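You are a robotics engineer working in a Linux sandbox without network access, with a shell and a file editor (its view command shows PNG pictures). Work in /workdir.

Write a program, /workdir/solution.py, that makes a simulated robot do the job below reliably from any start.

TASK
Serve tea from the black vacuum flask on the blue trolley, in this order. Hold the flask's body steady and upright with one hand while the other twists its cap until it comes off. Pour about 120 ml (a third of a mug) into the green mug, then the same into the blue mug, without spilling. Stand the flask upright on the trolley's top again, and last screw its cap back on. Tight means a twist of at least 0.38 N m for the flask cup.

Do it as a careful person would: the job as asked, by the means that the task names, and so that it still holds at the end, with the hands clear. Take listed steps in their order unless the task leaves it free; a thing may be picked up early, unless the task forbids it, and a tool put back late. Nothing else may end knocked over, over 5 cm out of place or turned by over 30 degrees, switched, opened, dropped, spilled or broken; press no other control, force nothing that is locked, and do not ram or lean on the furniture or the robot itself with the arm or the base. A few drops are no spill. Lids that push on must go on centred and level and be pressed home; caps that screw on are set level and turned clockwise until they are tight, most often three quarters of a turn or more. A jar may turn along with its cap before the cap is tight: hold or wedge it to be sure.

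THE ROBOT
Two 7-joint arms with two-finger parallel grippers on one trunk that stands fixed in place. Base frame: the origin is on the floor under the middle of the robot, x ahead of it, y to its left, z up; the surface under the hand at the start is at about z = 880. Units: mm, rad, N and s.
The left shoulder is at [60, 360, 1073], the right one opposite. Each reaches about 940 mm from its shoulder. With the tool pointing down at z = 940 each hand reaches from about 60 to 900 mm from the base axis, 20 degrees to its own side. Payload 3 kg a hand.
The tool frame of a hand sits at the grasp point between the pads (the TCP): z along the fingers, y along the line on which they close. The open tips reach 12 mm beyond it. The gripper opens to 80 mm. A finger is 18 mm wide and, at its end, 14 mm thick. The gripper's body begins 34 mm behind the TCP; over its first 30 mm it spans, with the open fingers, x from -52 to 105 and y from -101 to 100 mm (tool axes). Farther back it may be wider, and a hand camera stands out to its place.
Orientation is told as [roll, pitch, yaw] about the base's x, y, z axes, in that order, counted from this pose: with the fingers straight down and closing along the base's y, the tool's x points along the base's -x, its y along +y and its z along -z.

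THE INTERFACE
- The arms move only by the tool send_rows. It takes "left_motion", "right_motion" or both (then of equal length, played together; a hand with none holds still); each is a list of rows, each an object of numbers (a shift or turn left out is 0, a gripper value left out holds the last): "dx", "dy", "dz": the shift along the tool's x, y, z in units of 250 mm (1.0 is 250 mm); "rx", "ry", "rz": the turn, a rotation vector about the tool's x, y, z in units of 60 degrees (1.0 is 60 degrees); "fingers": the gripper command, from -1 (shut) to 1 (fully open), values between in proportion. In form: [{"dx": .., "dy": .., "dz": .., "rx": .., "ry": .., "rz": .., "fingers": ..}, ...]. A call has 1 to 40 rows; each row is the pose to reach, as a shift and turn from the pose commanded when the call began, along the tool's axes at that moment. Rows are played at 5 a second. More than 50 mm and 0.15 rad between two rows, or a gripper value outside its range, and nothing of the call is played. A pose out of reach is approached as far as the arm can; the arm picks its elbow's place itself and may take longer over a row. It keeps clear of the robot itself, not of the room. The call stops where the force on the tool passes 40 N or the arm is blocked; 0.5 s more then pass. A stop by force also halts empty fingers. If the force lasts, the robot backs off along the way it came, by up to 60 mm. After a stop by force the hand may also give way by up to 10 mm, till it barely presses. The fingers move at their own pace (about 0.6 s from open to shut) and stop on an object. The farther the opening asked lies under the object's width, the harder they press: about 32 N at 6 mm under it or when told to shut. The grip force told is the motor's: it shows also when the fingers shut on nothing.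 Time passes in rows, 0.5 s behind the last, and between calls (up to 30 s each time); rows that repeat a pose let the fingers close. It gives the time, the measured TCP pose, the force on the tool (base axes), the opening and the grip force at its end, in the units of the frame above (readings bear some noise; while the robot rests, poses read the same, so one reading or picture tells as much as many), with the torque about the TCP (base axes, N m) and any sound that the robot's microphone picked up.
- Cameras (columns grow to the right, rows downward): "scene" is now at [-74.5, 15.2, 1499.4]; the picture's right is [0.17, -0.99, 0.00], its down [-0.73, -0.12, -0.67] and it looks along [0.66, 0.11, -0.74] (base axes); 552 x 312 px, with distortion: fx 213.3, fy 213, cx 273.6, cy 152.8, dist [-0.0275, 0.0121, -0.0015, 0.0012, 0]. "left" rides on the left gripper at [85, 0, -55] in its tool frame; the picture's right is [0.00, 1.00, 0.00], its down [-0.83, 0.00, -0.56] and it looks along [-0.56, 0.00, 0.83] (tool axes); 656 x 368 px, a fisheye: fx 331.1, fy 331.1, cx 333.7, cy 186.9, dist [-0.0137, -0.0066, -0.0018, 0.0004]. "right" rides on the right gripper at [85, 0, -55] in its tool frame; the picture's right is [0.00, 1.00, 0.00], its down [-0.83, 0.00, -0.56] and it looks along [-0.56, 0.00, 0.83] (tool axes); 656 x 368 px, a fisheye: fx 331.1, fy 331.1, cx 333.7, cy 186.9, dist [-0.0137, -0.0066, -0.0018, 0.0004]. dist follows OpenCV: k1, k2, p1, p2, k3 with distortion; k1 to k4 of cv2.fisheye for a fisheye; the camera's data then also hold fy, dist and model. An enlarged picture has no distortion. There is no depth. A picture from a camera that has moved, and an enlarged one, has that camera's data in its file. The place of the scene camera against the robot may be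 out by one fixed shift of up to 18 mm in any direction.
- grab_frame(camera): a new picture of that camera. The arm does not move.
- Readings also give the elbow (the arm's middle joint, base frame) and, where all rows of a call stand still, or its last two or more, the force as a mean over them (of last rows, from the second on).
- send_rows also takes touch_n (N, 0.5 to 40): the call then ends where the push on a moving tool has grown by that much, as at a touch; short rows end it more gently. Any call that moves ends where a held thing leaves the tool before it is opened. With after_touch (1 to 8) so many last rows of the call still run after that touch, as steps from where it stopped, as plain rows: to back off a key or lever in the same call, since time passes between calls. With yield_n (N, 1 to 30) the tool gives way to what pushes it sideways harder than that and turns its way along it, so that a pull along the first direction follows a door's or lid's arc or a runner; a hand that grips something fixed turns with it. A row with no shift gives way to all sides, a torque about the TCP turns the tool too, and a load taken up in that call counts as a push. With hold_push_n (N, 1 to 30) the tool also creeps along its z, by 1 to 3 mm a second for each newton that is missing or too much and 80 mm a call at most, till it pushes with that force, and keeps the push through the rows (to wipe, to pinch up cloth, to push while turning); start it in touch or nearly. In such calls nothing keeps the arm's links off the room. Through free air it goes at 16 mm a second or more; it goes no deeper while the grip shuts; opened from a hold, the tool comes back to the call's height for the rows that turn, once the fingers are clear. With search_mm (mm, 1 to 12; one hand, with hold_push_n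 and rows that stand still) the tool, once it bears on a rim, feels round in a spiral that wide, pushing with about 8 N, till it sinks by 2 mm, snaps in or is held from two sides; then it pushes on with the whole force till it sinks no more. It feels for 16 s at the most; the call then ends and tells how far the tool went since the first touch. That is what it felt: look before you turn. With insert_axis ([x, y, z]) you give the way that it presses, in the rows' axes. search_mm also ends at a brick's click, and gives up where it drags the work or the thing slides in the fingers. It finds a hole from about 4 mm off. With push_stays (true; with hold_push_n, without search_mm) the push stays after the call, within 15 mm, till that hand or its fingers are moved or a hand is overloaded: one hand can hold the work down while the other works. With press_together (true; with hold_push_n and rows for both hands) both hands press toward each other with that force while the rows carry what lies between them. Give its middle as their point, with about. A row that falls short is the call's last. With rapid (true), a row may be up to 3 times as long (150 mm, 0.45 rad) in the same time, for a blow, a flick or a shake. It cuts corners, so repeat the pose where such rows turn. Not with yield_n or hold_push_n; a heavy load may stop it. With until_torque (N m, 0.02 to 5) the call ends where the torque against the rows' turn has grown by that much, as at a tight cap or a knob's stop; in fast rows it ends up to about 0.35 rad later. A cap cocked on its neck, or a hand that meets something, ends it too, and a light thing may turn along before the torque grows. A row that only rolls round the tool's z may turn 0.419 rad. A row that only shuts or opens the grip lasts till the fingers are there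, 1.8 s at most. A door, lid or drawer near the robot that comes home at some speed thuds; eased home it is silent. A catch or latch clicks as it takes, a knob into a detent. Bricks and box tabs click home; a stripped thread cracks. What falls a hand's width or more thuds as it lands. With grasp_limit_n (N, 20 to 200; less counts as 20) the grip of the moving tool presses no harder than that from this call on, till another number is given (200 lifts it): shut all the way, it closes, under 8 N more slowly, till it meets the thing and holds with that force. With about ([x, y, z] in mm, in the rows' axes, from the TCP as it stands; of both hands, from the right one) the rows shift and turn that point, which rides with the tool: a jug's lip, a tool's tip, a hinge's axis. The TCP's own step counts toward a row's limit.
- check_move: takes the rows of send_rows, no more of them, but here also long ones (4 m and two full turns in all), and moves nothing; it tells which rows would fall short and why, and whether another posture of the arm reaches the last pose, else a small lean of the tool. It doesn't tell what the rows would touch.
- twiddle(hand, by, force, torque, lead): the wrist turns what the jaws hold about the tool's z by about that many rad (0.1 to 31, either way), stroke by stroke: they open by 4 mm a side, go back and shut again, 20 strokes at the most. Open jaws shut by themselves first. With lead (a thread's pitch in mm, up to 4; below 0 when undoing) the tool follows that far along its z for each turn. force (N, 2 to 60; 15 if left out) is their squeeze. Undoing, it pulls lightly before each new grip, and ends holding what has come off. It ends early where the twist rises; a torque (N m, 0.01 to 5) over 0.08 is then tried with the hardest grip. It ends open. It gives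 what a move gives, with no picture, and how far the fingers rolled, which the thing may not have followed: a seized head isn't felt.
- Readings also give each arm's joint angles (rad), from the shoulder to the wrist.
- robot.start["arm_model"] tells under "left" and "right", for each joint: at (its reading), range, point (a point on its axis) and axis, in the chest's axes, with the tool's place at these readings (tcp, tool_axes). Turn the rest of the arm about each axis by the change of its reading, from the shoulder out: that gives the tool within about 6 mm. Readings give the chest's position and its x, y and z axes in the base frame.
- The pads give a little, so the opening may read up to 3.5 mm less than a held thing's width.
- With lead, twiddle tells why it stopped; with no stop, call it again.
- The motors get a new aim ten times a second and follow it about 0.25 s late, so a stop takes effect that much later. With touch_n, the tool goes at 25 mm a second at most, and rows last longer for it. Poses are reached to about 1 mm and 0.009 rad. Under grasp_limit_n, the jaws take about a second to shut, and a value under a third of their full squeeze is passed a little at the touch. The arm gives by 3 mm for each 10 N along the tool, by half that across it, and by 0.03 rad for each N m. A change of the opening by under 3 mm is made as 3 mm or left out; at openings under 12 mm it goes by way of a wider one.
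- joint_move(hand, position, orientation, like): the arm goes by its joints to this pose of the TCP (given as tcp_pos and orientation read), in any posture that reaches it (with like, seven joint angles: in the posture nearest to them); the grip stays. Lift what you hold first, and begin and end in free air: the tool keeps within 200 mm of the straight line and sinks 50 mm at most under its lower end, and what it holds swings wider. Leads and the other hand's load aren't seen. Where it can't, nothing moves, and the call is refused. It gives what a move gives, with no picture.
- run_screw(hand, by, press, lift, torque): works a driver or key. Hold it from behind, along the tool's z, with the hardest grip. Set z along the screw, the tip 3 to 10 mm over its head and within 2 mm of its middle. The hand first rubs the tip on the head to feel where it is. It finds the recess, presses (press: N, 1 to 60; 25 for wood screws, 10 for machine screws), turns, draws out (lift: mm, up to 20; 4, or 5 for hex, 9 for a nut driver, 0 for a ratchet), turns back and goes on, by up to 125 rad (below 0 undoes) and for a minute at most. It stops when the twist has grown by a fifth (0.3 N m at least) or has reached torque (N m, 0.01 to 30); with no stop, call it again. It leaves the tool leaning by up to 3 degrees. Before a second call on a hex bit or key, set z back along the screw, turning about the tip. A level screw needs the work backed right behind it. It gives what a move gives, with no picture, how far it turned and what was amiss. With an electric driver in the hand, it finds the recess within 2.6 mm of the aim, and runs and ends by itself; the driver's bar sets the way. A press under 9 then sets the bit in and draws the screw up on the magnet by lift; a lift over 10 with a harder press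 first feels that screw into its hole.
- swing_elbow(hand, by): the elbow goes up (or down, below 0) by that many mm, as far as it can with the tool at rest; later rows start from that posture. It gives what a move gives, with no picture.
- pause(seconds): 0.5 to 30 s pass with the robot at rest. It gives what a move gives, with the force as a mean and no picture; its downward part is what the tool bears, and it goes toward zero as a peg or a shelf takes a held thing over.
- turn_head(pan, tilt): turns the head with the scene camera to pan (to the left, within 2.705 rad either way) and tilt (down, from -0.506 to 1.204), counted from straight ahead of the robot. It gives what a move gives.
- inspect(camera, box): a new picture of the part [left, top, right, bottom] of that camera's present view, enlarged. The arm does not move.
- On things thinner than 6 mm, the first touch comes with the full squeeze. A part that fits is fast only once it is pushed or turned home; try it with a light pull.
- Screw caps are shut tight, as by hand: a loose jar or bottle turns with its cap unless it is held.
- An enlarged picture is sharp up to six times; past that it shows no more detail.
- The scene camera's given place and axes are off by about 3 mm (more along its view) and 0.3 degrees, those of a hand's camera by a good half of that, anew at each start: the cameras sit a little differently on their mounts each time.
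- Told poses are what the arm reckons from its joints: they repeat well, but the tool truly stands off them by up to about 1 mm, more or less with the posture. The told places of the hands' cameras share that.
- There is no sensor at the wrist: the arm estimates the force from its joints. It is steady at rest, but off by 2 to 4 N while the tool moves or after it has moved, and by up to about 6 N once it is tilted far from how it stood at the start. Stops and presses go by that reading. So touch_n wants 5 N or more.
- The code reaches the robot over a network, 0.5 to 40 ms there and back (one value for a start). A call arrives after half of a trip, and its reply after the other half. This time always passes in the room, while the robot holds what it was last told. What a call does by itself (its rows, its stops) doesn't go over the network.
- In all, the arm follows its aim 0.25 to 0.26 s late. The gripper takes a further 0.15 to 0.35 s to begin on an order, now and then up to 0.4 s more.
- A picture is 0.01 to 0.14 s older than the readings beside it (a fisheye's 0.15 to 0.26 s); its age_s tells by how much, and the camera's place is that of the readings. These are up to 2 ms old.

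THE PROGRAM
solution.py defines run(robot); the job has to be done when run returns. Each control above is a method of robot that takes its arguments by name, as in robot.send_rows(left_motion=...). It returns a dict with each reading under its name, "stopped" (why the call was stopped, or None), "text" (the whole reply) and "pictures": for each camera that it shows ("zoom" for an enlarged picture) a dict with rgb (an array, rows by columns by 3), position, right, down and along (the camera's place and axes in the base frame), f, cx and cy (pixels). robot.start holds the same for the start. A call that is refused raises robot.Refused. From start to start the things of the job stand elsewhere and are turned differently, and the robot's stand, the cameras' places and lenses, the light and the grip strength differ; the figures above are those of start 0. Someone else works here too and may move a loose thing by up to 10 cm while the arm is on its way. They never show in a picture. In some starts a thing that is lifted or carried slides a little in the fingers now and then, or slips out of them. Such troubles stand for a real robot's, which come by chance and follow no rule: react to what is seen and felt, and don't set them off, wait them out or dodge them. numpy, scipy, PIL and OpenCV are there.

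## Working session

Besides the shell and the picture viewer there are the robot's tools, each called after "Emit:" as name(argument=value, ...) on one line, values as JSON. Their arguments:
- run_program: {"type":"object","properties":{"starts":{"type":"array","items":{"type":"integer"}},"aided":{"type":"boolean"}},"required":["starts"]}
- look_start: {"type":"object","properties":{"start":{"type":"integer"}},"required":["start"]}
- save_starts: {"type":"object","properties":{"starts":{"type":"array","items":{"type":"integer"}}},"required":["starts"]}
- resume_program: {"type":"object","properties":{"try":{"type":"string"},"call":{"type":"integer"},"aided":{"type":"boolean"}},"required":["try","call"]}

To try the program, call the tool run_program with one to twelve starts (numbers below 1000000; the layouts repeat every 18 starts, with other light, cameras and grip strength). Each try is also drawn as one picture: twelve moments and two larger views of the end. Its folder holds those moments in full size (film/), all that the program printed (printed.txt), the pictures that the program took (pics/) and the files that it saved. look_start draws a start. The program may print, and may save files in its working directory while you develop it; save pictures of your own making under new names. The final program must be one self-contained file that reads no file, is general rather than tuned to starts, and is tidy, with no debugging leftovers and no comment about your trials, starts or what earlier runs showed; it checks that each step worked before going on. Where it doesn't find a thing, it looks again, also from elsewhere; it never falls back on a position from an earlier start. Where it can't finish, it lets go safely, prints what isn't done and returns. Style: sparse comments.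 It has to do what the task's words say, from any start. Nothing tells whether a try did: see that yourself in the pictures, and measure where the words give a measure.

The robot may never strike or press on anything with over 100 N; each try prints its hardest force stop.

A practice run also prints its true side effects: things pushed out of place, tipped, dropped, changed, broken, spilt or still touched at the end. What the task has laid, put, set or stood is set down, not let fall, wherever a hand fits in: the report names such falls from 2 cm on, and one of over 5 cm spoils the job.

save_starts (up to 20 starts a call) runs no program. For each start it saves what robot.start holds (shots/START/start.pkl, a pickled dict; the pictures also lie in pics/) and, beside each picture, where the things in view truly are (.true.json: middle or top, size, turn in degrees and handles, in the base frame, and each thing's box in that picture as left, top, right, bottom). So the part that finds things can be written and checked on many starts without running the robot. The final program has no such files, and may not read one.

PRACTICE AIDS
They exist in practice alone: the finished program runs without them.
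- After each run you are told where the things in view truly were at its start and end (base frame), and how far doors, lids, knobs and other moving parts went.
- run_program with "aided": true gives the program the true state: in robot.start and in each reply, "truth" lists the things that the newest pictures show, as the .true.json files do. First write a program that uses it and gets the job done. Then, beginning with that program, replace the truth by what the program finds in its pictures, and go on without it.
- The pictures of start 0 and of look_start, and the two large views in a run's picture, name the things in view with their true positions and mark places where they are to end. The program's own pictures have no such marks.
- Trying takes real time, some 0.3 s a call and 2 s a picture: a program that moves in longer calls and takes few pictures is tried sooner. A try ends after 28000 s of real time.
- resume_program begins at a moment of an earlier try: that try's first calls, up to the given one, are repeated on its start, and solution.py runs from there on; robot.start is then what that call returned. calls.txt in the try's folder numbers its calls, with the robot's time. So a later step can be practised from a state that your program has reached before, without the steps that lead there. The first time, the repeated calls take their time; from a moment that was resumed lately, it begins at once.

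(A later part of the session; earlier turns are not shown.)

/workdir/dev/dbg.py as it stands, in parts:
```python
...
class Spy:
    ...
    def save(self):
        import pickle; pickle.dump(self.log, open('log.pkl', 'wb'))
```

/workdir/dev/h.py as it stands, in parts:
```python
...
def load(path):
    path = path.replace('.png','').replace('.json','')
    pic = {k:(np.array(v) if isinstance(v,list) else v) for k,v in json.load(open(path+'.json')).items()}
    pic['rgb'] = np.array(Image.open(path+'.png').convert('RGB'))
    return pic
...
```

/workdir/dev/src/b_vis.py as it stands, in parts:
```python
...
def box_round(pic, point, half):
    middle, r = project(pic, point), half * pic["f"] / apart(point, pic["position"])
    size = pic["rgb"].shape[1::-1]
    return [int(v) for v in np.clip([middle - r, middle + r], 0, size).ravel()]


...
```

```bash
cd /workdir/dev && cat src/z_spy.py && cat e11.py && cat h.py && cat sum.py && cat mk.sh build.sh
```

```text
# ---- development wrapper
import pickle as _pickle, traceback as _tb
np.set_printoptions(precision=2, suppress=True, linewidth=200)
_out = open('dev.txt', 'w')
def _say(*a): print(*a, file=_out); _out.flush()
class Spy:
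    def __init__(self, robot):
        self.r = robot; self.start = robot.start; self.Refused = robot.Refused
        self.n = 0; self.last = {}; self.rel = {}; self.log = []; self.t = 0
        self.note('start', robot.start, {})
    def __getattr__(self, name):
        def f(**a):
            r = getattr(self.r, name)(**a); self.n += 1
            self.note(name, r, a)
            return r
        return f
    def note(self, name, r, a):
        if r.get('stopped'): _say(f'      #{self.n} {name} t={r.get("t")} STOP', r['stopped'][:120])
        for l in r['text'].split('\n'):
            if not l.startswith(('left','right','chest','head','t:','stopped','truth','hardest','stops so')) and l.strip() and name not in ('grab_frame', 'inspect', 'start'): _say(f'      #{self.n} TEXT', l[:200])
        if 'left_tcp_pos' not in r: return
        self.t = r['t']
        self.log.append({k: v for k, v in r.items() if k not in ('pictures', 'text', 'arm_model')} | {'n': self.n, 'call': name, 'args': a})
        T = r.get('truth') or []
        ms = [t for t in T if t['name'] == 'enamel mug']
        for t in T:
            if 'centre' not in t: continue
            key = t['name']
            if key == 'enamel mug':
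                if len(ms) != 2: continue
                key += str(ms.index(t))
            c = np.array(t['centre'])
            hand = {'vacuum flask': 'right', 'flask cup': 'left'}.get(key)
            if hand and r[hand + '_gripper_force'] > 5 and 55 < r[hand + '_opening'] < 76:
                R = Rotation.from_euler('xyz', r[hand + '_orientation']).as_matrix() @ HOME_AXES; rel = R.T @ (c - r[hand + '_tcp_pos'])
                if key not in self.rel or np.linalg.norm(rel - self.rel[key]) > 2.5:
                    _say(f'      #{self.n} t={r["t"]} HELD {key} {rel} tilt {t.get("tilt")} at {c} open {r[hand + "_opening"]} force {r[hand + "_gripper_force"]}'); self.rel[key] = rel
                self.last[key] = c
            else:
                self.rel.pop(key, None)
                if key not in self.last or np.linalg.norm(c - self.last[key]) > 4:
                    _say(f'      #{self.n} t={r["t"]} {"MOVED" if key in self.last else "AT"} {key} {self.last.get(key)} -> {c} yaw {t.get("yaw")} tilt {t.get("tilt")}; L {r["left_tcp_pos"]} R {r["right_tcp_pos"]}'); self.last[key] = c
_spy = [None]
def _fmt(v):
    if isinstance(v, (float, np.floating)): return f'{v:.2f}'
    if isinstance(v, (tuple, list)): return '(' + ', '.join(map(_fmt, v[:4])) + ')'
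    if isinstance(v, dict): return '{' + ', '.join(f'{k}: {_fmt(x)}' for k, x in v.items()) + '}'
    if isinstance(v, Pour): return f'Pour{np.degrees([v.bearing, v.hand_side])}'
    if isinstance(v, np.ndarray) and v.ndim > 1: return '..'
    return str(v)
def _wrap(f, name, enter=False):
    def g(*a, **k):
        if enter: _say(f'#{_spy[0].n} t={_spy[0].t} > {name}')
        try: r = f(*a, **k)
        except Exception as e:
            if enter: _say(f'#{_spy[0].n} ! {name} {e!r}')
            raise
        if name == 'flask_slide' and (r is None or abs(r) <= 6): return r
        if not enter or r is not None: _say(f'   #{_spy[0].n} t={_spy[0].t} {name} = {_fmt(r)}')
        return r
    return g
for _n in ('mount_shift', 'trolley_in', 'mugs_in', 'flask_from_above', 'flask_ahead', 'flask_slide', 'cap_hangs_low', 'plan_grasp', 'plan_stand', 'plan_pour', 'plan_view', 'cap_in', 'plan_cap_place'):
    globals()[_n] = _wrap(globals()[_n], _n)
_fh = flask_in_hand; _fl = [None]
def flask_in_hand(pic, tool, play):
    r = _fh(pic, tool, play); v = None if r is None else np.r_[r[0], 60*r[1]]
    if v is None or _fl[0] is None or np.abs(v - _fl[0]).max() > 1.5: _say(f'   #{_spy[0].n} t={_spy[0].t} flask_in_hand = {_fmt(r)}'); _fl[0] = v
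    return r
_ts = stream_step
def stream_step(amount, rate, last):
    s = _ts(amount, rate, last); R = Rotation.from_euler('xyz', _spy[0].log[-1]['right_orientation']).as_matrix() @ HOME_AXES
    _say(f'   #{_spy[0].n} t={_spy[0].t} tilt {np.degrees(np.arccos(-R[2, 0])):.1f} ml {amount:.0f} rate {rate:.0f} step {s:.2f}'); return s
for _n in ('find_trolley', 'take_flask', 'reach_for_flask', 'close_on_flask', 'carry', 'put_down', 'stand_nearby', 'stand_flask', 'twist_off', 'seat_cap', 'twist_on', 'fill', 'pour_portion', 'let_run', 'clear_left', 'clear_right', 'set_cap_down', 'take_cap', 'lift_off_neck', 'lift_cap', 'grip_on_neck'):
    setattr(TeaService, _n, _wrap(getattr(TeaService, _n), _n, True))
_fm = TeaService.take_flask
def _take(self):
    _say('top', self.trolley.top); return _fm(self)
TeaService.take_flask = _take
_run = run
def run(robot):
    _spy[0] = spy = Spy(robot)
    try: _run(spy)
    except Exception:
        _say(_tb.format_exc()); raise
    finally: _pickle.dump(spy.log, open('log.pkl', 'wb'))


def run(robot):
    import json
    job = TeaService(robot); job.open_flask(); tr = job.trolley
    rng = np.random.default_rng(int(abs(tr.top * 1000)) % 10000)
    job.make_room()
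    def truth():
        for cam in ('left', 'scene'):
            r = job.call('grab_frame', camera=cam)
            T = [t for t in r.get('truth') or [] if t['name'] == 'flask cup']
            if T: return T[0]
    data = []
    def shoot(kind, axis, T, zoom):
        pic = job.look('left')
        data.append((kind, axis, T, pic, job.pose('left'), job.flask()[0], dict(tr.things), tr.centre, tr.turn, tr.top))
        if zoom:
            z = job.zoom('left', box_round(pic, np.array(T['centre']) + np.r_[rng.uniform(-15, 15, 2), 0], 90))
            data.append((kind + 'zoom', axis, T, z, job.pose('left'), job.flask()[0], dict(tr.things), tr.centre, tr.turn, tr.top))
    axis = UP
    try:
        for n in range(8):
            job.park_left(); T = truth(); _say('STATE', n, axis, T)
            xy = np.array(T['centre'][:2]); tr.things['cap'] = xy
            lying = 45 < T['tilt'] < 135
            if not lying: axis = UP if T['tilt'] < 45 else -UP
            shoot('look', axis, T, True)
            az = wrapped(bearing_of(axis) + np.array([0, np.pi])) if lying else rng.permutation(WRIST_AZIMUTHS)[:5]
            arm = job.arms['left']
            a = plan_cap_grip(arm, job.joints('left'), tr, xy, job.right_side(), -5, az)
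            if a is None and not lying: a = plan_cap_grip(arm, job.joints('left'), tr, xy, job.right_side(), -5)
            if a is None: _say('no grip'); break
            grip = cap_grip(tr, xy, a, lying)
            job.go('left', aloft(tr, grip))
            off = np.r_[rng.uniform(-8, 8, 2), 115]
            job.go('left', (grip[0] + off, spin(UP, rng.uniform(-.2, .2)) @ grip[1]), mm=30)
            shoot('close', axis, T, False)
            job.go('left', raised(grip, 48), mm=20, within=1.5)
            if job.feel('left', grip, 10): _say('touched')
            job.grip('left', True)
            if not job.carry_cap([raised(grip, 115), aloft(tr, grip)]): break
            q = job.joints('left'); place = None
            for _ in range(400):
                p = tr.centre + rng.uniform(-1, 1, 2) * (MAT_HALF - 60)
                if leaves_room(tr, p, job.right_side()) and tr.gap(tr.point(p)[None], but='cap') > 50:
                    b = plan_cap_grip(arm, q, tr, p, job.right_side(), 8, rng.permutation(WRIST_AZIMUTHS)[:3], SLANTS)
                    if b is not None: place = p, b; break
            if place is None: _say('no place'); job.set_cap_down(grip); break
            e = heading(place[1])
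            if lying:
                sense = np.sign(axis @ heading(a))
                want_up = n % 4 == 3
                slants = SLANTS if (sense > 0) == want_up else SLANTS[::-1]
            else:
                slants = SLANTS if rng.random() < .5 else SLANTS[::-1]
                axis = -np.sign(slants[0]) * axis[2] * e
            _say('TIP', place, lying, slants)
            job.tip_cap(*place, lying, slants)
    finally:
        _pickle.dump(data, open('caps.pkl', 'wb'))
import pickle, time, glob, json, os, sys
from PIL import Image, ImageDraw
HERE = os.path.dirname(os.path.abspath(__file__))
for f in sorted(glob.glob(HERE + '/src/[a-c]_*.py')): exec(open(f).read())
np.set_printoptions(precision=2, suppress=True, linewidth=220)
def from_rpy(rpy): return Rotation.from_euler("xyz", rpy).as_matrix() @ np.diag([-1., 1, -1])
def load(path):
    path = path.replace('.png','').replace('.json','')
    pic = {k:(np.array(v) if isinstance(v,list) else v) for k,v in json.load(open(path+'.json')).items()}
    pic['rgb'] = np.array(Image.open(path+'.png').convert('RGB'))
    return pic
def tool_of(r, h): return np.array(r[h + '_tcp_pos']), from_rpy(r[h + '_orientation'])
def log_of(run): return pickle.load(open(run + '/log.pkl', 'rb'))
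def true_of(k):
    T = json.load(open(f'{HERE}/../shots/{k%18}/pics/000_scene.true.json')); T = T if isinstance(T, list) else T['things']
    n = lambda s: [t for t in T if t['name'] == s]
    return np.array(n('hoist trolley top')[0]['top'][:2]), np.array(n('vacuum flask')[0]['centre'][:2]), [np.array(m['centre'][:2]) - 16*heading(np.radians(m['yaw']))[:2] for m in n('enamel mug')]
_sh = {}
def shift_of(run, h):
    if (run, h) not in _sh:
        r = log_of(run)[0]; tool = tool_of(r, h); pic = load(f'{run}/pics/000_{h}'); pic['position'] = placed(CAMERA, tool)
        _sh[run, h] = mount_shift(pic, tool, r[h + '_opening'])
    return _sh[run, h]
def hand_pic(run, f, h, L=None):
    """calibrated picture, with the reply whose pose fits it best"""
    L = L or log_of(run); pic = load(f)
    def e(r):
        t = tool_of(r, h); return np.linalg.norm((pic['position'] - t[0]) @ t[1] - CAMERA) + 100*np.linalg.norm(pic['along'] @ t[1] - [-0.5615, 0, 0.8275]) + 100*np.linalg.norm(pic['right'] @ t[1] - [0, 1, 0])
    r = min(L, key=e); tool = tool_of(r, h); pic['position'] = placed(CAMERA + shift_of(run, h), tool)
    return pic, r, tool
import sys, re
for run in sys.argv[1:]:
    print('==', run); rel = {}; lines = open(run + '/dev.txt').read().split('\n'); held = None
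    for l in lines:
        s = l.strip()
        if re.search(r'cap_in = None|= False|= None| ! |Traceback|Error|MOVED|TEXT|left the tool|blocked|passed|> stand_nearby', s):
            if re.search(r'mouth_shift = None|cap_hangs_low = False', s): continue
            print('  ', s[:190])
        elif 'HELD' in s:
            v = [float(x) for x in re.search(r'\[([^]]*)\]', s).group(1).split()]
            if ('cup' in s and (abs(v[0]) > 2.5 or abs(v[2] - 7) > 3.5)) or ('vacuum' in s and (abs(v[0] - 3) > 5 or abs(v[2] - 5) > 3)): print('  ', s[:150])
#!/bin/sh
# mk.sh test.py : library + spy + a test's run()
cd /workdir/dev/src
cat a_*.py b_*.py c_*.py d_*.py > ../../solution.py
cat ../$1 >> ../../solution.py
cat z_*.py >> ../../solution.py
#!/bin/sh
cd /workdir/dev/src
if [ "$1" = dev ]; then cat a_*.py b_*.py c_*.py d_*.py z_*.py > ../../solution.py; else cat a_*.py b_*.py c_*.py d_*.py > ../../solution.py; fi
cd /workdir; python3 -m pyflakes solution.py 2>/dev/null; python3 -c "import ast; ast.parse(open('solution.py').read())"; wc -l solution.py; awk 'length > 120 {print FILENAME": "FNR" "length}' dev/src/[a-d]_*.py
```

Emit:
run_program(starts=[14,15,17,24], aided=true)

```text
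start 14: the program ran to its end; ended at 154 s after 127 calls; force stops 1, the hardest at 40 N; side effects: hoist flask is still touched; picture: runs/024_start14/film.png
truly, at the start (base frame, mm): vacuum flask middle [504.0, -115.0, 1002.0], turned 167.0 degrees; enamel mug middle [492.0, 97.0, 923.0], turned 152.0 degrees; enamel mug middle [706.0, -55.0, 923.0], turned -4.0 degrees; hoist trolley top top [600.0, -70.0, 883.0], turned 90.0 degrees; flask cup middle [504.0, -115.0, 1102.0], turned 167.0 degrees
truly, at the end (base frame, mm): vacuum flask middle [387.0, -220.0, 1002.0], turned 166.0 degrees; enamel mug middle [492.0, 97.0, 923.0], turned 152.0 degrees; enamel mug middle [706.0, -55.0, 923.0], turned -4.0 degrees; hoist trolley top top [600.0, -70.0, 883.0], turned 90.0 degrees; flask cup middle [364.0, 44.0, 914.0], turned -92.0 degrees

start 15: the program ran to its end; ended at 135 s after 112 calls; force stops 0; side effects: hoist flask is still touched; picture: runs/024_start15/film.png
truly, at the start (base frame, mm): vacuum flask middle [467.0, -102.0, 1002.0], turned -168.0 degrees; enamel mug middle [509.0, 17.0, 923.0], turned -171.0 degrees; enamel mug middle [668.0, -48.0, 923.0], turned -179.0 degrees; hoist trolley top top [650.0, -20.0, 883.0], turned 90.0 degrees; flask cup middle [467.0, -102.0, 1102.0], turned -168.0 degrees
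truly, at the end (base frame, mm): vacuum flask middle [441.0, -165.0, 1002.0], turned -167.0 degrees; enamel mug middle [509.0, 17.0, 923.0], turned -171.0 degrees; enamel mug middle [668.0, -48.0, 923.0], turned -179.0 degrees; hoist trolley top top [650.0, -20.0, 883.0], turned 90.0 degrees; flask cup middle [425.0, 118.0, 914.0], turned -127.0 degrees

start 17: the program crashed; ended at 97 s after 87 calls; force stops 0; side effects: hoist flask/cap on the floor; hoist flask is still touched; picture: runs/024_start17/film.png
truly, at the start (base frame, mm): vacuum flask middle [481.0, -98.0, 1002.0], turned 144.0 degrees; enamel mug middle [481.0, 76.0, 923.0], turned 57.0 degrees; enamel mug middle [799.0, 168.0, 923.0], turned -82.0 degrees; hoist trolley top top [600.0, 30.0, 883.0], turned 90.0 degrees; flask cup middle [481.0, -98.0, 1102.0], turned 144.0 degrees
truly, at the end (base frame, mm): vacuum flask middle [389.0, -115.0, 1002.0], turned 141.0 degrees; enamel mug middle [481.0, 75.0, 923.0], turned 57.0 degrees; enamel mug middle [799.0, 168.0, 923.0], turned -82.0 degrees; hoist trolley top top [600.0, 30.0, 883.0], turned 90.0 degrees
Traceback (most recent call last):
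  File "solution.py", line 1579, in run
    try: _run(spy)
         ~~~~^^^^^
  File "solution.py", line 1459, in run
    xy = np.array(T['centre'][:2]); tr.things['cap'] = xy
                  ~^^^^^^^^^^
TypeError: 'NoneType' object is not subscriptable

start 24: the program ran to its end; ended at 123 s after 106 calls; force stops 0; side effects: hoist flask/cap on the floor; hoist flask is still touched; hoist flask/cap was dropped, not set down; picture: runs/024_start24/film.png
truly, at the start (base frame, mm): vacuum flask middle [451.0, -213.0, 1002.0], turned -78.0 degrees; enamel mug middle [503.0, -80.0, 923.0], turned -81.0 degrees; enamel mug middle [655.0, -189.0, 923.0], turned -123.0 degrees; hoist trolley top top [600.0, -20.0, 883.0], turned 90.0 degrees; flask cup middle [451.0, -213.0, 1102.0], turned -78.0 degrees
truly, at the end (base frame, mm): vacuum flask middle [386.0, -168.0, 1002.0], turned -84.0 degrees; enamel mug middle [503.0, -80.0, 923.0], turned -81.0 degrees; enamel mug middle [655.0, -189.0, 923.0], turned -123.0 degrees; hoist trolley top top [600.0, -20.0, 883.0], turned 90.0 degrees
```

```bash
cd /workdir && for s in 17 24 14 15; do echo "=== $s"; sed -n '/twist_off/,$p' runs/024_start$s/dev.txt | cut -c1-220 | head -70; done
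```

```text
=== 17
#34 t=39.9 > twist_off
#35 t=41.1 > grip_on_neck
      #37 t=43.6 HELD flask cup [-0.52  0.47  6.7 ] tilt 0 at [ 481.  -98. 1102.] open 71.8 force 37.0
   #37 t=43.6 grip_on_neck = True
#43 t=54.2 > grip_on_neck
      #45 t=57.0 HELD flask cup [-0.6  -0.34  7.8 ] tilt 0 at [ 482.  -97. 1104.] open 71.4 force 37.2
   #45 t=57.0 grip_on_neck = True
#48 t=62.8 > lift_off_neck
#48 t=62.8 > lift_cap
   #51 t=66.2 cap_hangs_low = False
   #51 t=66.2 lift_cap = True
#52 t=68.2 > set_cap_down
      #53 send_rows t=70.5 STOP stopped in row 9 (left hand): the held thing left the tool; the commanded pose is now the measured one
      #53 TEXT heard: thud
      #53 t=70.5 MOVED flask cup [ 482.  -98. 1181.] -> [827.  81. 919.] yaw 40.0 tilt 90; L [552.2, 68.8, 1189.7] R [481.6, -103.2, 1004.2]
      #54 TEXT heard: thud, thud, thud
#56 t=76.5 > stand_flask
   #58 t=77.5 mugs_in = {green: [471.51  67.25 963.76], blue: [792.89 186.42 963.76]}
   #58 t=77.5 cap_in = None
   #58 t=77.5 cap_in = None
   #59 t=77.5 flask_in_hand = ([ 0.   -0.32  5.22], [-1.   -0.01 -0.  ])
   #59 t=77.5 plan_stand = ([ 390.   -114.    884.56], ..)
#59 t=77.5 > carry
   #71 t=85.0 carry = True
   #73 t=86.0 mugs_in = {green: [471.36  67.19 963.76], blue: [792.64 186.27 963.76]}
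   #73 t=86.0 cap_in = None
   #73 t=86.0 cap_in = None
#73 t=86.0 > put_down
      #76 send_rows t=89.2 STOP stopped in row 6 (right hand): the force on the tool changed by as much as was asked; the commanded pose now lies on the
      #77 send_rows t=90.1 STOP stopped in row 2 (right hand): the force on the tool changed by as much as was asked; the commanded pose now lies on the
#78 t=91.3 > close_on_flask
      #84 t=96.1 HELD vacuum flask [2.5 0.  6. ] tilt 0 at [ 389. -115. 1002.] open 71.1 force 36.8
   #84 t=96.1 close_on_flask = True
STATE 0 [0. 0. 1.] None
Traceback (most recent call last):
  File "solution.py", line 1579, in run
    try: _run(spy)
         ~~~~^^^^^
  File "solution.py", line 1459, in run
    xy = np.array(T['centre'][:2]); tr.things['cap'] = xy
                  ~^^^^^^^^^^
TypeError: 'NoneType' object is not subscriptable

=== 24
#37 t=40.7 > twist_off
#38 t=42.1 > grip_on_neck
      #40 t=44.6 HELD flask cup [-0.64 -0.49  5.9 ] tilt 0 at [ 451. -213. 1102.] open 72.5 force 28.4
   #40 t=44.6 grip_on_neck = True
#46 t=55.9 > grip_on_neck
      #48 t=58.0 HELD flask cup [-1.93 -0.7   6.99] tilt 0 at [ 451. -212. 1104.] open 72.2 force 27.8
   #48 t=58.0 grip_on_neck = True
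#51 t=63.4 > lift_off_neck
#51 t=63.4 > lift_cap
   #54 t=66.7 cap_hangs_low = False
   #54 t=66.7 lift_cap = True
#55 t=68.8 > set_cap_down
      #62 send_rows t=80.0 STOP stopped in row 10 (left hand): the force on the tool changed by as much as was asked; the commanded pose now lies on the
#66 t=87.5 > stand_flask
   #68 t=88.5 mugs_in = {green: [497.95 -61.97 963.73], blue: [ 657.48 -172.25  963.73]}
   #68 t=88.5 cap_in = [411.31  42.77 884.53]
   #69 t=88.5 flask_in_hand = ([ 0.  -0.   5.2], [-1. -0. -0.])
   #69 t=88.5 plan_stand = ([ 387.   -168.    884.53], ..)
#69 t=88.5 > carry
   #79 t=94.9 carry = True
   #81 t=95.9 mugs_in = {green: [497.97 -61.87 963.73], blue: [ 657.7  -171.91  963.73]}
   #81 t=95.9 cap_in = [411.31  42.77 884.53]
#81 t=95.9 > put_down
      #84 send_rows t=99.0 STOP stopped in row 7 (right hand): the force on the tool changed by as much as was asked; the commanded pose now lies on the
      #85 send_rows t=100.0 STOP stopped in row 2 (right hand): the force on the tool changed by as much as was asked; the commanded pose now lies on the
#86 t=101.3 > close_on_flask
      #90 t=104.6 HELD vacuum flask [2.2  0.81 6.5 ] tilt 0 at [ 386. -168. 1002.] open 72.2 force 28.2
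   #90 t=104.6 close_on_flask = True
STATE 0 [0. 0. 1.] {'name': 'flask cup', 'centre': [413.0, 45.0, 914.0], 'size': [73.0, 71.0, 63.0], 'yaw': -37.0, 'tilt': 0, 'foot_top_z': [883.0, 946.0]}
      #102 t=117.4 HELD flask cup [-0.26  0.13  7.7 ] tilt 0 at [413.  45. 914.] open 72.5 force 27.8
      #105 send_rows t=121.5 STOP stopped in row 6 (left hand): the held thing left the tool; the commanded pose is now the measured one
      #105 TEXT heard: thud, thud, thud
=== 14
#33 t=38.0 > twist_off
#34 t=39.1 > grip_on_neck
      #36 t=41.6 HELD flask cup [-0.51 -0.48  6.9 ] tilt 0 at [ 504. -115. 1102.] open 72.0 force 41.7
   #36 t=41.6 grip_on_neck = True
#42 t=53.1 > grip_on_neck
      #44 t=55.1 HELD flask cup [-0.98 -0.05  8.4 ] tilt 0 at [ 503. -115. 1104.] open 72.0 force 41.8
   #44 t=55.1 grip_on_neck = True
#47 t=60.6 > lift_off_neck
#47 t=60.6 > lift_cap
      #48 send_rows t=63.1 STOP stopped in row 9 (left hand): the held thing left the tool; the commanded pose is now the measured one
      #48 t=63.1 MOVED flask cup [ 505. -115. 1112.] -> [ 504. -115. 1106.] yaw -85.0 tilt 0; L [503.1, -115.7, 1187.6] R [503.5, -120.9, 1005.9]
   #51 t=65.6 cap_hangs_low = False
   #51 t=65.6 lift_cap = False
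#51 t=65.6 > grip_on_neck
      #54 t=73.2 HELD flask cup [-0.75 -0.21  7.5 ] tilt 0 at [ 504. -115. 1106.] open 71.7 force 42.0
   #54 t=73.2 grip_on_neck = True
#54 t=73.2 > lift_cap
   #57 t=76.7 cap_hangs_low = False
   #57 t=76.7 lift_cap = True
#58 t=78.7 > set_cap_down
      #65 send_rows t=91.0 STOP stopped in row 10 (left hand): the force on the tool changed by as much as was asked; the commanded pose now lies on the
#69 t=99.8 > stand_flask
   #71 t=100.8 mugs_in = {green: [503.21  90.77 964.89], blue: [686.51 -52.08 964.89]}
   #71 t=100.8 cap_in = None
   #71 t=100.8 cap_in = None
   #72 t=100.8 flask_in_hand = ([0.   0.17 5.41], [-1.   -0.   -0.01])
   #72 t=100.8 plan_stand = ([ 387.   -219.    885.69], ..)
#72 t=100.8 > carry
   #90 t=111.2 carry = True
   #92 t=112.2 mugs_in = {green: [503.15  90.65 964.89], blue: [686.34 -52.13 964.89]}
   #92 t=112.2 cap_in = None
   #92 t=112.2 cap_in = None
#92 t=112.2 > put_down
      #95 send_rows t=115.4 STOP stopped in row 7 (right hand): the force on the tool changed by as much as was asked; the commanded pose now lies on the
      #96 send_rows t=116.3 STOP stopped in row 2 (right hand): the force on the tool changed by as much as was asked; the commanded pose now lies on the
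#97 t=117.6 > close_on_flask
      #101 t=120.9 HELD vacuum flask [4.3  0.41 5.3 ] tilt 0 at [ 387. -220. 1002.] open 71.1 force 41.4
   #101 t=120.9 close_on_flask = True
STATE 0 [0. 0. 1.] {'name': 'flask cup', 'centre': [364.0, 44.0, 914.0], 'size': [73.0, 71.0, 63.0], 'yaw': -92.0, 'tilt': 0, 'foot_top_z': [883.0, 946.0]}
      #113 t=134.3 HELD flask cup [-0.38  0.22  8.3 ] tilt 0 at [364.  44. 915.] open 70.6 force 42.4
no place
#117 t=139.1 > set_cap_down
      #124 send_rows t=148.2 STOP stopped in row 9 (left hand): the force on the tool passed its limit at 40 N (the readings are from after the stop); the
=== 15
#33 t=38.6 > twist_off
#34 t=39.8 > grip_on_neck
      #36 t=42.4 HELD flask cup [0.02 0.79 5.5 ] tilt 0 at [ 467. -102. 1102.] open 72.4 force 30.7
   #36 t=42.4 grip_on_neck = True
#42 t=52.8 > grip_on_neck
      #44 t=55.4 HELD flask cup [0.62 0.83 6.6 ] tilt 0 at [ 467. -103. 1104.] open 71.6 force 31.2
   #44 t=55.4 grip_on_neck = True
#47 t=61.2 > lift_off_neck
#47 t=61.2 > lift_cap
   #50 t=64.6 cap_hangs_low = False
   #50 t=64.6 lift_cap = True
#51 t=66.6 > set_cap_down
      #58 send_rows t=77.2 STOP stopped in row 9 (left hand): the force on the tool changed by as much as was asked; the commanded pose now lies on the 
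#62 t=84.9 > stand_flask
   #64 t=86.0 mugs_in = {green: [524.09  23.57 962.69], blue: [681.93 -42.25 962.69]}
   #64 t=86.0 cap_in = [428.9  120.21 883.49]
   #65 t=86.0 flask_in_hand = ([0.   0.61 4.88], [-1.    0.01 -0.01])
   #65 t=86.0 plan_stand = ([ 441.   -165.    883.49], ..)
#65 t=86.0 > carry
   #75 t=92.0 carry = True
   #77 t=93.1 mugs_in = {green: [523.64  23.56 962.69], blue: [681.86 -42.4  962.69]}
   #77 t=93.1 cap_in = [430.9  118.71 883.49]
#77 t=93.1 > put_down
      #80 send_rows t=96.0 STOP stopped in row 6 (right hand): the force on the tool changed by as much as was asked; the commanded pose now lies on the
      #81 send_rows t=97.0 STOP stopped in row 2 (right hand): the force on the tool changed by as much as was asked; the commanded pose now lies on the
#82 t=98.3 > close_on_flask
      #86 t=102.2 HELD vacuum flask [1.4 0.1 5.7] tilt 0 at [ 441. -165. 1002.] open 71.3 force 31.3
   #86 t=102.2 close_on_flask = True
STATE 0 [0. 0. 1.] {'name': 'flask cup', 'centre': [426.0, 118.0, 914.0], 'size': [73.0, 71.0, 63.0], 'yaw': -127.0, 'tilt': 0, 'foot_top_z': [883.0, 946.0]}
      #98 t=115.2 HELD flask cup [ 0.39 -0.31  5.9 ] tilt 0 at [425. 118. 914.] open 72.4 force 30.6
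no place
#102 t=120.2 > set_cap_down
      #109 send_rows t=129.6 STOP stopped in row 9 (left hand): the force on the tool changed by as much as was asked; the commanded pose now lies on the 
```

View /workdir/runs/024_start17/film.png

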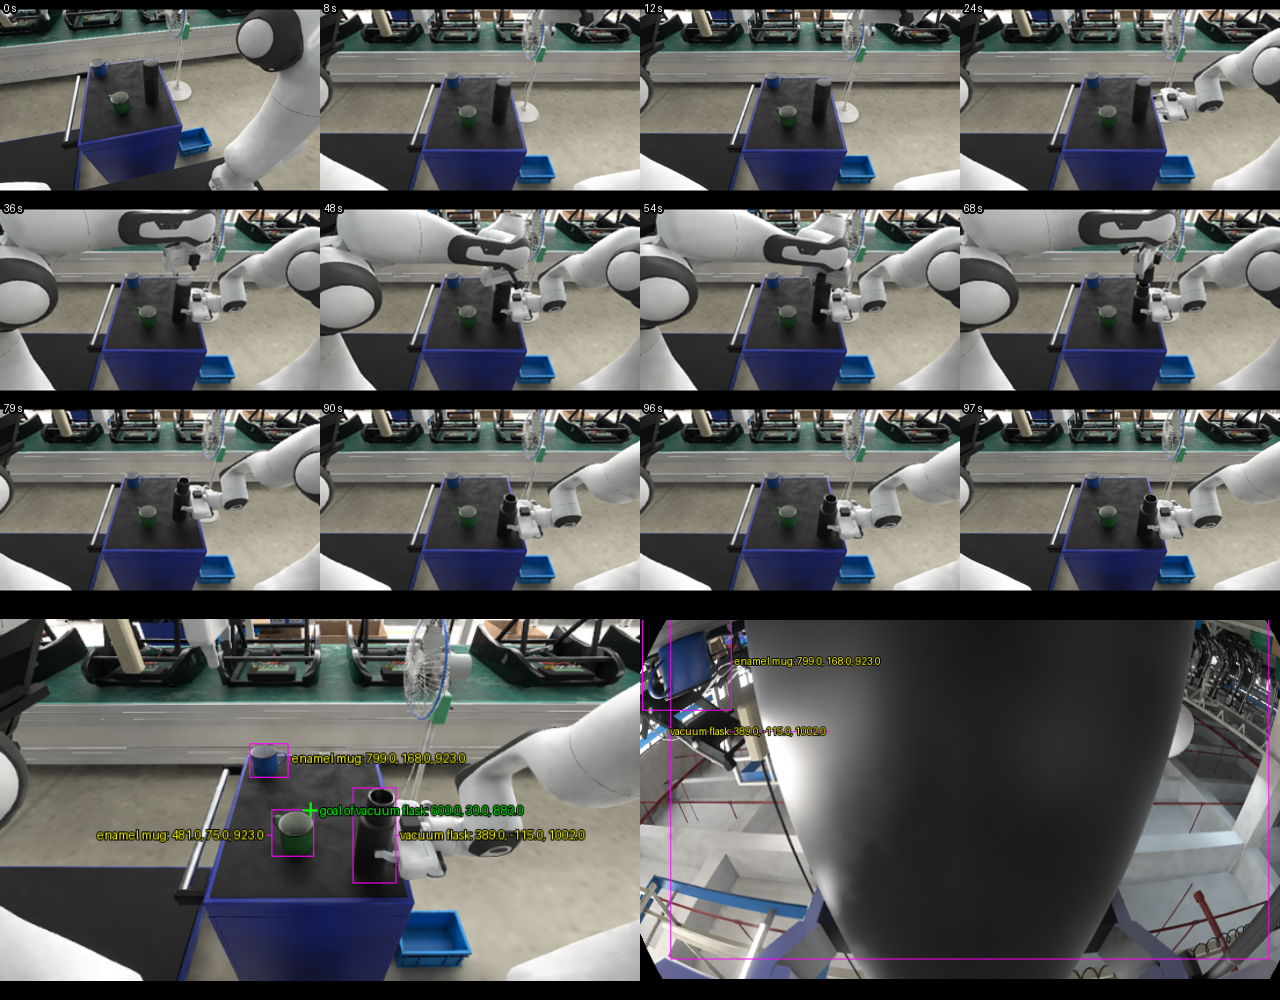

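```bash
cd /workdir && grep -l "left hand): the held thing left" runs/*/dev.txt | while read f; do echo "== $f"; grep -B4 -A3 "left hand): the held thing left" $f | cut -c1-200; done; ls -d runs/* | wc -l; grep -l "lift_off_neck\|twist_off" runs/*/dev.txt | wc -l
```

```text
== runs/015_start3/dev.txt
   #253 t=202.7 flask_in_hand = ([ 0.   -0.38  4.75], [-1.   -0.   -0.01], 0.77)
      #256 t=206.2 HELD vacuum flask [ 1.91 -0.18  4.9 ] tilt 0 at [ 480. -123. 1002.] open 71.0 force 36.4
   #256 t=206.2 close_on_flask = True
#256 t=206.2 > seat_cap
      #257 send_rows t=208.3 STOP stopped in row 8 (left hand): the held thing left the tool; the commanded pose is now the measured one
      #257 TEXT heard: thud
      #257 t=208.3 MOVED flask cup [ 651.  189. 1337.] -> [ 754. -147.  915.] yaw -180.0 tilt 1; L [525.7, -39.5, 1236.5] R [479.6, -128.1, 1004.0]
#257 ! seat_cap Unfinished('the left hand was held up (stopped in row 8 (left hand): the held thing left the tool; the commanded pose is now the measured one)')
#257 t=208.3 > clear_left
#259 t=210.5 > clear_right
== runs/015_start6/dev.txt
   #31 t=30.8 reach_for_flask = [ 451.25 -211.25  884.95]
#34 t=37.3 > twist_off
      #37 t=40.7 HELD flask cup [0.49 0.39 7.7 ] tilt 0 at [ 451. -213. 1102.] open 72.4 force 27.5
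      #47 t=55.8 HELD flask cup [ 0.49 -0.46  7.8 ] tilt 0 at [ 451. -213. 1104.] open 72.4 force 28.3
      #51 send_rows t=63.4 STOP stopped in row 9 (left hand): the held thing left the tool; the commanded pose is now the measured one
      #51 t=63.4 MOVED flask cup [ 450. -213. 1111.] -> [ 451. -213. 1106.] yaw 23.0 tilt 0; L [451.3, -212.1, 1183.5] R [451.2, -218.6, 1005.0]
      #56 t=74.6 HELD flask cup [ 1.08 -0.03  5.7 ] tilt 0 at [ 451. -213. 1106.] open 72.1 force 27.8
      #58 send_rows t=79.9 STOP stopped in row 13 (right hand): the held thing left the tool; the commanded pose is now the measured one
--
   #78 t=101.8 find_mugs = {'blue', 'green'}
#80 ! stand_flask Unfinished('the flask has left the hand')
#80 t=102.8 > clear_left
#80 t=102.8 > lay_cap_down
      #82 send_rows t=105.7 STOP stopped in row 5 (left hand): the held thing left the tool; the commanded pose is now the measured one
      #82 TEXT heard: thud
      #82 t=105.7 MOVED flask cup [ 499.   90. 1212.] -> [382.  27. 914.] yaw 138.0 tilt 180; L [499.1, 81.4, 1132.8] R [451.2, -228.1, 1002.5]
#82 ! lay_cap_down Unfinished('the left hand was held up (stopped in row 5 (left hand): the held thing left the tool; the commanded pose is now the measured one)')
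#82 ! clear_left Unfinished('the left hand was held up (stopped in row 5 (left hand): the held thing left the tool; the commanded pose is now the measured one)')
#82 t=105.7 > clear_right
== runs/015_start8/dev.txt
   #30 t=30.4 reach_for_flask = [ 435.5  -158.75  884.3 ]
#35 t=38.1 > twist_off
      #38 t=41.4 HELD flask cup [ 0.08 -0.21  6.3 ] tilt 0 at [ 435. -159. 1102.] open 72.2 force 26.7
      #46 t=54.3 HELD flask cup [0.35 0.25 6.7 ] tilt 0 at [ 435. -160. 1104.] open 72.2 force 27.1
      #50 send_rows t=61.4 STOP stopped in row 7 (left hand): the held thing left the tool; the commanded pose is now the measured one
      #50 t=61.4 MOVED flask cup [ 435. -159. 1111.] -> [ 435. -160. 1106.] yaw -139.0 tilt 0; L [434.6, -159.0, 1162.9] R [436.1, -164.6, 1004.4]
   #52 t=62.4 cap_hangs_low = False
#54 t=66.8 > fill
== runs/022_start20/dev.txt
#56 t=70.7 > lift_cap
   #59 t=74.1 cap_hangs_low = False
   #59 t=74.1 lift_cap = True
#60 t=76.2 > set_cap_down
      #61 send_rows t=78.3 STOP stopped in row 7 (left hand): the held thing left the tool; the commanded pose is now the measured one
      #61 TEXT heard: thud
      #61 t=78.3 MOVED flask cup [ 376.  -88. 1182.] -> [417.  17. 919.] yaw -75.0 tilt 90; L [316.7, 44.7, 1189.1] R [376.7, -94.1, 1004.5]
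#64 t=83.4 > fill
== runs/024_start14/dev.txt
      #44 t=55.1 HELD flask cup [-0.98 -0.05  8.4 ] tilt 0 at [ 503. -115. 1104.] open 72.0 force 41.8
   #44 t=55.1 grip_on_neck = True
#47 t=60.6 > lift_off_neck
#47 t=60.6 > lift_cap
      #48 send_rows t=63.1 STOP stopped in row 9 (left hand): the held thing left the tool; the commanded pose is now the measured one
      #48 t=63.1 MOVED flask cup [ 505. -115. 1112.] -> [ 504. -115. 1106.] yaw -85.0 tilt 0; L [503.1, -115.7, 1187.6] R [503.5, -120.9, 1005.9]
   #51 t=65.6 cap_hangs_low = False
   #51 t=65.6 lift_cap = False
== runs/024_start17/dev.txt
#48 t=62.8 > lift_cap
   #51 t=66.2 cap_hangs_low = False
   #51 t=66.2 lift_cap = True
#52 t=68.2 > set_cap_down
      #53 send_rows t=70.5 STOP stopped in row 9 (left hand): the held thing left the tool; the commanded pose is now the measured one
      #53 TEXT heard: thud
      #53 t=70.5 MOVED flask cup [ 482.  -98. 1181.] -> [827.  81. 919.] yaw 40.0 tilt 90; L [552.2, 68.8, 1189.7] R [481.6, -103.2, 1004.2]
      #54 TEXT heard: thud, thud, thud
== runs/024_start24/dev.txt
      #90 t=104.6 HELD vacuum flask [2.2  0.81 6.5 ] tilt 0 at [ 386. -168. 1002.] open 72.2 force 28.2
   #90 t=104.6 close_on_flask = True
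STATE 0 [0. 0. 1.] {'name': 'flask cup', 'centre': [413.0, 45.0, 914.0], 'size': [73.0, 71.0, 63.0], 'yaw': -37.0, 'tilt': 0, 'foot_top_z': [883.0, 946.0]}
      #102 t=117.4 HELD flask cup [-0.26  0.13  7.7 ] tilt 0 at [413.  45. 914.] open 72.5 force 27.8
      #105 send_rows t=121.5 STOP stopped in row 6 (left hand): the held thing left the tool; the commanded pose is now the measured one
      #105 TEXT heard: thud, thud, thud
61
31
```

```bash
cd /workdir/dev && cat rel.py; python3 rel.py ../runs/024_start24 c 100 106 all; cat ../runs/024_start24/calls.txt | tail -8 | cut -c1-200; ls ../runs/024_start24 ../runs/024_start24/film
```

```text
from h import *
L = log_of(sys.argv[1]); key, hand = {'c': ('flask cup', 'left'), 'f': ('vacuum flask', 'right')}[sys.argv[2]]
a, b = int(sys.argv[3]), int(sys.argv[4]); last = None
for r in L:
    if not a <= r['n'] <= b or r['call'] in ('inspect', 'grab_frame'): continue
    T = [t for t in r.get('truth') or [] if t['name'] == key]
    p, R = tool_of(r, hand)
    s = f"#{r['n']} {r['call'][:5]} t={r['t']} {p} o{r[hand+'_opening']} g{r[hand+'_gripper_force']} T{np.array(r[hand+'_wrist_torque'])} Tr{r['right_wrist_torque'][2]}"
    if T: s += f" rel {R.T @ (np.array(T[0]['centre']) - p)} tilt {T[0]['tilt']} yaw {T[0]['yaw']}"
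    if last is None or apart(p, last) > 3 or len(sys.argv) > 5: print(s)
    last = p
#100 send_ t=112.6 [413.1  45.6 969.5] o80.0 g0.1 T[ 0.03  0.1  -0.07] Tr-0.12 rel [-0.44  0.03 55.5 ] tilt 0 yaw -37.0
#101 send_ t=115.6 [412.9  45.2 921.7] o80.0 g0.0 T[-0.13 -0.1  -0.05] Tr-0.08 rel [-0.25  0.07  7.7 ] tilt 0 yaw -37.0
#102 send_ t=117.4 [412.8  45.2 921.7] o72.5 g27.8 T[-0.06 -0.1  -0.09] Tr-0.06 rel [-0.26  0.13  7.7 ] tilt 0 yaw -37.0
#103 send_ t=118.9 [ 412.8   45.1 1036.5] o72.5 g28.0 T[ 0.07  0.1  -0.12] Tr-0.03 rel [-0.16  0.15  7.5 ] tilt 0 yaw -37.0
#104 send_ t=119.7 [ 412.8   45.  1036.3] o72.5 g28.3 T[ 0.05  0.11 -0.11] Tr-0.03 rel [-0.07  0.16  7.3 ] tilt 0 yaw -37.0
#105 send_ t=121.5 [ 367.3   72.2 1154.4] o22.5 g0.0 T[ 0.19  0.12 -0.1 ] Tr0.06
#106 pause t=123.0 [ 367.3   72.2 1154.4] o0.0 g21.8 T[ 0.14  0.07 -0.21] Tr0.0
99 111.3 s grab_frame
100 112.6 s send_rows
101 115.6 s send_rows
102 117.4 s send_rows
103 118.9 s send_rows
104 119.7 s send_rows
105 121.5 s send_rows
106 123.0 s pause
../runs/024_start24:
calls.txt
caps.pkl
dev.txt
film
film.png
log.pkl
pics
printed.txt
solution.py

../runs/024_start24/film:
00_0s.png
01_9s.png
02_17s.png
03_29s.png
04_42s.png
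05_56s.png
06_69s.png
07_80s.png
08_91s.png
09_102s.png
10_116s.png
11_123s.png
```

```bash
cd /workdir && python3 - <<'E'
import re, glob
for f in sorted(glob.glob('runs/*/dev.txt')):
    for l in open(f):
        if 'HELD flask cup' in l:
            v = [float(x) for x in re.search(r'\[([^]]*)\]', l).group(1).split()]
            if abs(v[0]) > 3 or abs(v[2]-7) > 4: print(f[5:20], l.strip()[:150])
E
grep -c "cap_hangs_low = True" runs/*/dev.txt | grep -v ":0"; grep -l "right hand): the held thing left" runs/*/dev.txt
```

```text
015_start6/dev. #58 t=79.9 HELD flask cup [ 8.95  0.27 10.11] tilt 11 at [ 446. -201. 1108.] open 72.6 force 27.7
017_start6/dev. #0 t=107.5 HELD flask cup [10.3  -0.21 10.2 ] tilt 3 at [498.  91. 961.] open 71.0 force 25.4
018_start3/dev. #15 t=91.9 HELD flask cup [ 7.37 -0.41 19.64] tilt 0 at [561.  60. 914.] open 71.8 force 36.9
022_start19/dev #263 t=212.1 HELD flask cup [-4.99 -0.29 16.5 ] tilt 0 at [649. -58. 915.] open 72.1 force 38.3
022_start20/dev #308 t=275.5 HELD flask cup [-4.18 -0.28  2.98] tilt 90 at [416.  19. 919.] open 71.7 force 36.3
022_start20/dev #336 t=322.0 HELD flask cup [ 4.26 -0.41  3.49] tilt 90 at [ 333. -111. 1195.] open 74.8 force 35.1
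022_start20/dev #367 t=410.4 HELD flask cup [ 5.24 -0.26  7.82] tilt 93 at [ 333. -109. 1156.] open 71.7 force 36.3
022_start20/dev #375 t=420.3 HELD flask cup [ 4.43 -0.3   7.41] tilt 93 at [ 333. -110. 1156.] open 71.7 force 35.8
022_start20/dev #383 t=430.1 HELD flask cup [ 4.08 -0.6   7.27] tilt 93 at [ 333. -110. 1156.] open 71.7 force 35.8
022_start20/dev #391 t=440.4 HELD flask cup [ 4.87 -0.4   7.11] tilt 93 at [ 333. -110. 1156.] open 71.7 force 35.9
022_start33/dev #271 t=250.5 HELD flask cup [-1.87  0.11  0.31] tilt 0 at [ 468. -123. 1106.] open 71.6 force 38.0
023_start4/dev. #119 t=137.8 HELD flask cup [ 2.51  0.01 24.82] tilt 0 at [576. 113. 915.] open 70.6 force 41.3
023_start4/dev. #157 t=188.1 HELD flask cup [-14.08  -0.36  18.25] tilt 90 at [597. 142. 919.] open 71.7 force 40.7
023_start4/dev. #195 t=238.4 HELD flask cup [ 4.68 -0.14 25.94] tilt 180 at [616. 138. 914.] open 70.6 force 41.5
023_start4/dev. #233 t=290.9 HELD flask cup [10.85 -0.69 21.5 ] tilt 90 at [576. 113. 919.] open 70.6 force 40.8
023_start4/dev. #271 t=342.4 HELD flask cup [-8.76 -0.07 22.86] tilt 0 at [605. 133. 915.] open 70.3 force 40.4
023_start4/dev. #309 t=396.7 HELD flask cup [11.41 -0.19 21.9 ] tilt 90 at [580. 141. 919.] open 71.1 force 41.2
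023_start4/dev. #347 t=445.6 HELD flask cup [-9.58  0.02 23.89] tilt 180 at [585. 128. 914.] open 71.7 force 40.6
023_start4/dev. #385 t=496.4 HELD flask cup [10.01 -0.32 21.76] tilt 90 at [603. 138. 918.] open 71.7 force 41.4
023_start9/dev. #118 t=135.5 HELD flask cup [ 4.33 -0.32 26.33] tilt 0 at [452.  84. 914.] open 71.3 force 31.7
023_start9/dev. #156 t=186.2 HELD flask cup [-13.29   0.09  19.33] tilt 90 at [448. 127. 918.] open 71.6 force 31.4
023_start9/dev. #194 t=235.4 HELD flask cup [ 3.08  0.14 25.66] tilt 180 at [437. 106. 915.] open 71.9 force 31.6
023_start9/dev. #232 t=285.8 HELD flask cup [-13.06   0.41  19.14] tilt 90 at [475.  14. 919.] open 71.6 force 31.5
023_start9/dev. #270 t=336.5 HELD flask cup [-10.39   0.72  24.02] tilt 0 at [443.  62. 914.] open 70.3 force 31.3
023_start9/dev. #292 t=364.2 HELD flask cup [-0.12 -0.45 11.4 ] tilt 90 at [440.  59. 919.] open 70.3 force 30.9
023_start9/dev. #308 t=387.7 HELD flask cup [ 9.84  0.08 22.16] tilt 90 at [436.  62. 919.] open 71.0 force 32.1
023_start9/dev. #346 t=437.9 HELD flask cup [ 4.78  0.58 26.46] tilt 180 at [482.  40. 914.] open 70.6 force 31.1
023_start9/dev. #384 t=492.2 HELD flask cup [10.03  0.63 22.26] tilt 90 at [470.  70. 919.] open 71.3 force 31.5
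runs/022_start20/dev.txt:5
runs/015_start6/dev.txt
```

```bash
cd /workdir/dev && cat t20.py; cat t43.py
```

```text
from h import *
rng = np.random.default_rng(int(sys.argv[1]) if len(sys.argv) > 1 else 0)
def survey(tr): return view_pose(tr.point(tr.centre - [45, 0], 40), -np.pi/2, 540, 1.08, 0.47)
for k in range(18):
    s = pickle.load(open(f'../shots/{k}/start.pkl', 'rb')); c, f, ms = true_of(k)
    Ra, La = Arm(s, 'right'), Arm(s, 'left')
    tr = Trolley(c, 0.); tr.top = 883.
    things = [f] + ms
    if len(sys.argv) > 1:
        while True:
            i = rng.integers(3); new = things[i] + rng.uniform(50, 100)*heading(rng.uniform(0, 7))[:2]
            if tr.overhang(new) < -45 and all(apart(new, t) > 125 for j, t in enumerate(things) if j != i): things[i] = new; break
    f = things[0]; tr.things = dict(zip(COLOURS, things[1:]))
    t = time.time(); g = plan_grasp(Ra, tr, f); out = f'{k} {f.round()} '
    if g is None: print(out, 'NO GRASP'); continue
    az, so = g; here = upright(f, 883, az); hold = Hold(); tool = hold.tool(here)
    q = Ra.trace(SIDE_POSTURE, [tool])[-1]
    ql = La.trace(np.array(s['left_joint angles']), steps(tool_of(s, 'left'), survey(tr), 70, 0.3))[-1]
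    suits = lambda xy: ('cap' not in tr.things or leaves_room(tr, tr.things['cap'], hold.balls(Ra, q) + np.r_[np.r_[xy, 883] - here[0], 0])) and cap_in_reach(La, ql, tr, xy)
    out += f'az {np.degrees(az):.0f} '
    if not suits(f):
        here = plan_stand(Ra, q, tr, hold, here, f, suits); out += f'-> {here[0][:2]} '; q = Ra.trace(q, [hold.tool(here)])[-1]
    home = here[0][:2]; t1 = time.time()
    last = plan_stand(Ra, q, tr, hold, here, home, suits) or here; sw = swept_in_serving(Ra, q, tr, hold, here, last); cp = plan_cap_place(La, ql, tr, home, sw, np.vstack([hold.balls(Ra, q), hold.balls(Ra, q) + np.r_[last[0] - here[0], 0]])); home = last[0][:2]
    if cp is None: out += f'NO CAP PLACE {time.time() - t1:.1f}s '
    else:
        tr.things['cap'] = cp[0][:2]
        out += f'CAP d {apart(cp[0][:2], home):.0f} sw {KDTree(sw[:, :2]).query(cp[0][:2])[0]:.0f} edge {-tr.overhang(cp[0][:2]):.0f} az {np.degrees(bearing_of(cp[1][:, 0])):.0f} {time.time() - t1:.1f}s '
    for n in COLOURS:
        r = plan_pour(Ra, q, tr, hold, here, tr.things[n])
        if r is None: out += '| NO POUR'; continue
        P, path = r
        obs = np.vstack([hold.balls(Ra, j) for j in path[6:]])
        def dislike(b, eye):
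            aside = abs(wrapped(b - P.bearing - np.pi)); return 0.6*abs(aside - 0.7) + 10*(aside > 1.8)
        v = plan_view(La, ql, survey(tr), tr.point(tr.things[n], 60), (360, 420, 480), np.vstack([obs, tr.overhead()]), dislike)
        out += f'| {np.degrees([P.bearing, P.hand_side])} lift {P.lifts[4:8].mean():.0f} up {carry_path(tr, hold, here, P.at(0))[1]:.0f} view {v and (round(np.degrees(wrapped(v[0] - P.bearing - np.pi))), round(apart(placed(CAMERA, v[1]), tr.point(tr.things[n], 60))))} '
        here = P.at(0); q = path[0]
    spot = plan_stand(Ra, q, tr, hold, here, home, suits)
    if spot is None: print(out, 'NO STAND', tr.things, home, c); pickle.dump((k, tr.things, home, here, q, ql), open('/tmp/case.pkl', 'wb')); continue
    q = Ra.trace(q, steps(hold.tool(here), hold.tool(spot), 60, 0.25))[-1]
    if cp: out += f' pick {plan_cap_grip(La, ql, tr, cp[0][:2], hold.balls(Ra, q), 0) is not None}'
    print(out, '| end', spot and ((spot[0][:2] - home).round(), round(np.degrees(bearing_of(spot[1][:, 0])))), f'{time.time() - t:.1f}s')
from h import *
SLANTS=np.radians([float(x) for x in sys.argv[2:]])
def survey(tr): return view_pose(tr.point(tr.centre - [45, 0], 40), -np.pi/2, 540, 1.08, 0.47)
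for k in range(int(sys.argv[1]),18,2):
    s = pickle.load(open(f'../shots/{k}/start.pkl', 'rb')); c, f, ms = true_of(k)
    Ra, La = Arm(s, 'right'), Arm(s, 'left'); tr = Trolley(c, 0.); tr.top = 883.; tr.things = dict(zip(COLOURS, ms))
    az, so = plan_grasp(Ra, tr, f); here = upright(f, 883, az); hold = Hold(); q = Ra.trace(SIDE_POSTURE, [hold.tool(here)])[-1]
    ql = La.trace(np.array(s['left_joint angles']), steps(tool_of(s, 'left'), survey(tr), 70, 0.3))[-1]
    out=f'{k} '
    for name,near in (('home',f),('corner',np.r_[c[0]-230,c[1]-180])):
        sp=plan_stand(Ra,q,tr,hold,here,near,lambda xy: cap_in_reach(La,ql,tr,xy)); q2=Ra.trace(q,steps(hold.tool(here),hold.tool(sp),60,.25))[-1]
        t=time.time(); p=plan_cap_place(La,ql,tr,c,sp[0][None],hold.balls(Ra,q2),SLANTS); t=time.time()-t
        p0=plan_cap_place(La,ql,tr,c,sp[0][None],hold.balls(Ra,q2))
        out+=f'| {name} {sp[0][:2].round()} {"ok" if p0 else "NONE"} {p and (p[0].round(),round(np.degrees(p[1])))} {t:.1f}s '
    print(out,flush=True)
```

```bash
cd /workdir/dev && cat > t50.py <<'E'
from h import *
tiles=[]
for run in ('023_start4','023_start9','024_start14','024_start15'):
    D=pickle.load(open(f'../runs/{run}/caps.pkl','rb'))
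    for kind,axis,T,pic,*_ in D:
        c=np.array(T['centre']); b=box_round(pic,c,75)
        im=Image.fromarray((255*(pic['rgb']/255.)**0.6).astype(np.uint8)).crop(b).resize((200,200),Image.LANCZOS)
        ImageDraw.Draw(im).text((2,2),f'{run[-7:]} {kind} t{T["tilt"]}',fill=(255,255,0)); tiles.append(im)
n=9; W=Image.new('RGB',(200*n,200*((len(tiles)+n-1)//n)))
for i,t in enumerate(tiles): W.paste(t,(200*(i%n),200*(i//n)))
W.save('/tmp/caps.png'); print(W.size)
E
python3 t50.py
```

```text
(1800, 1200)
```

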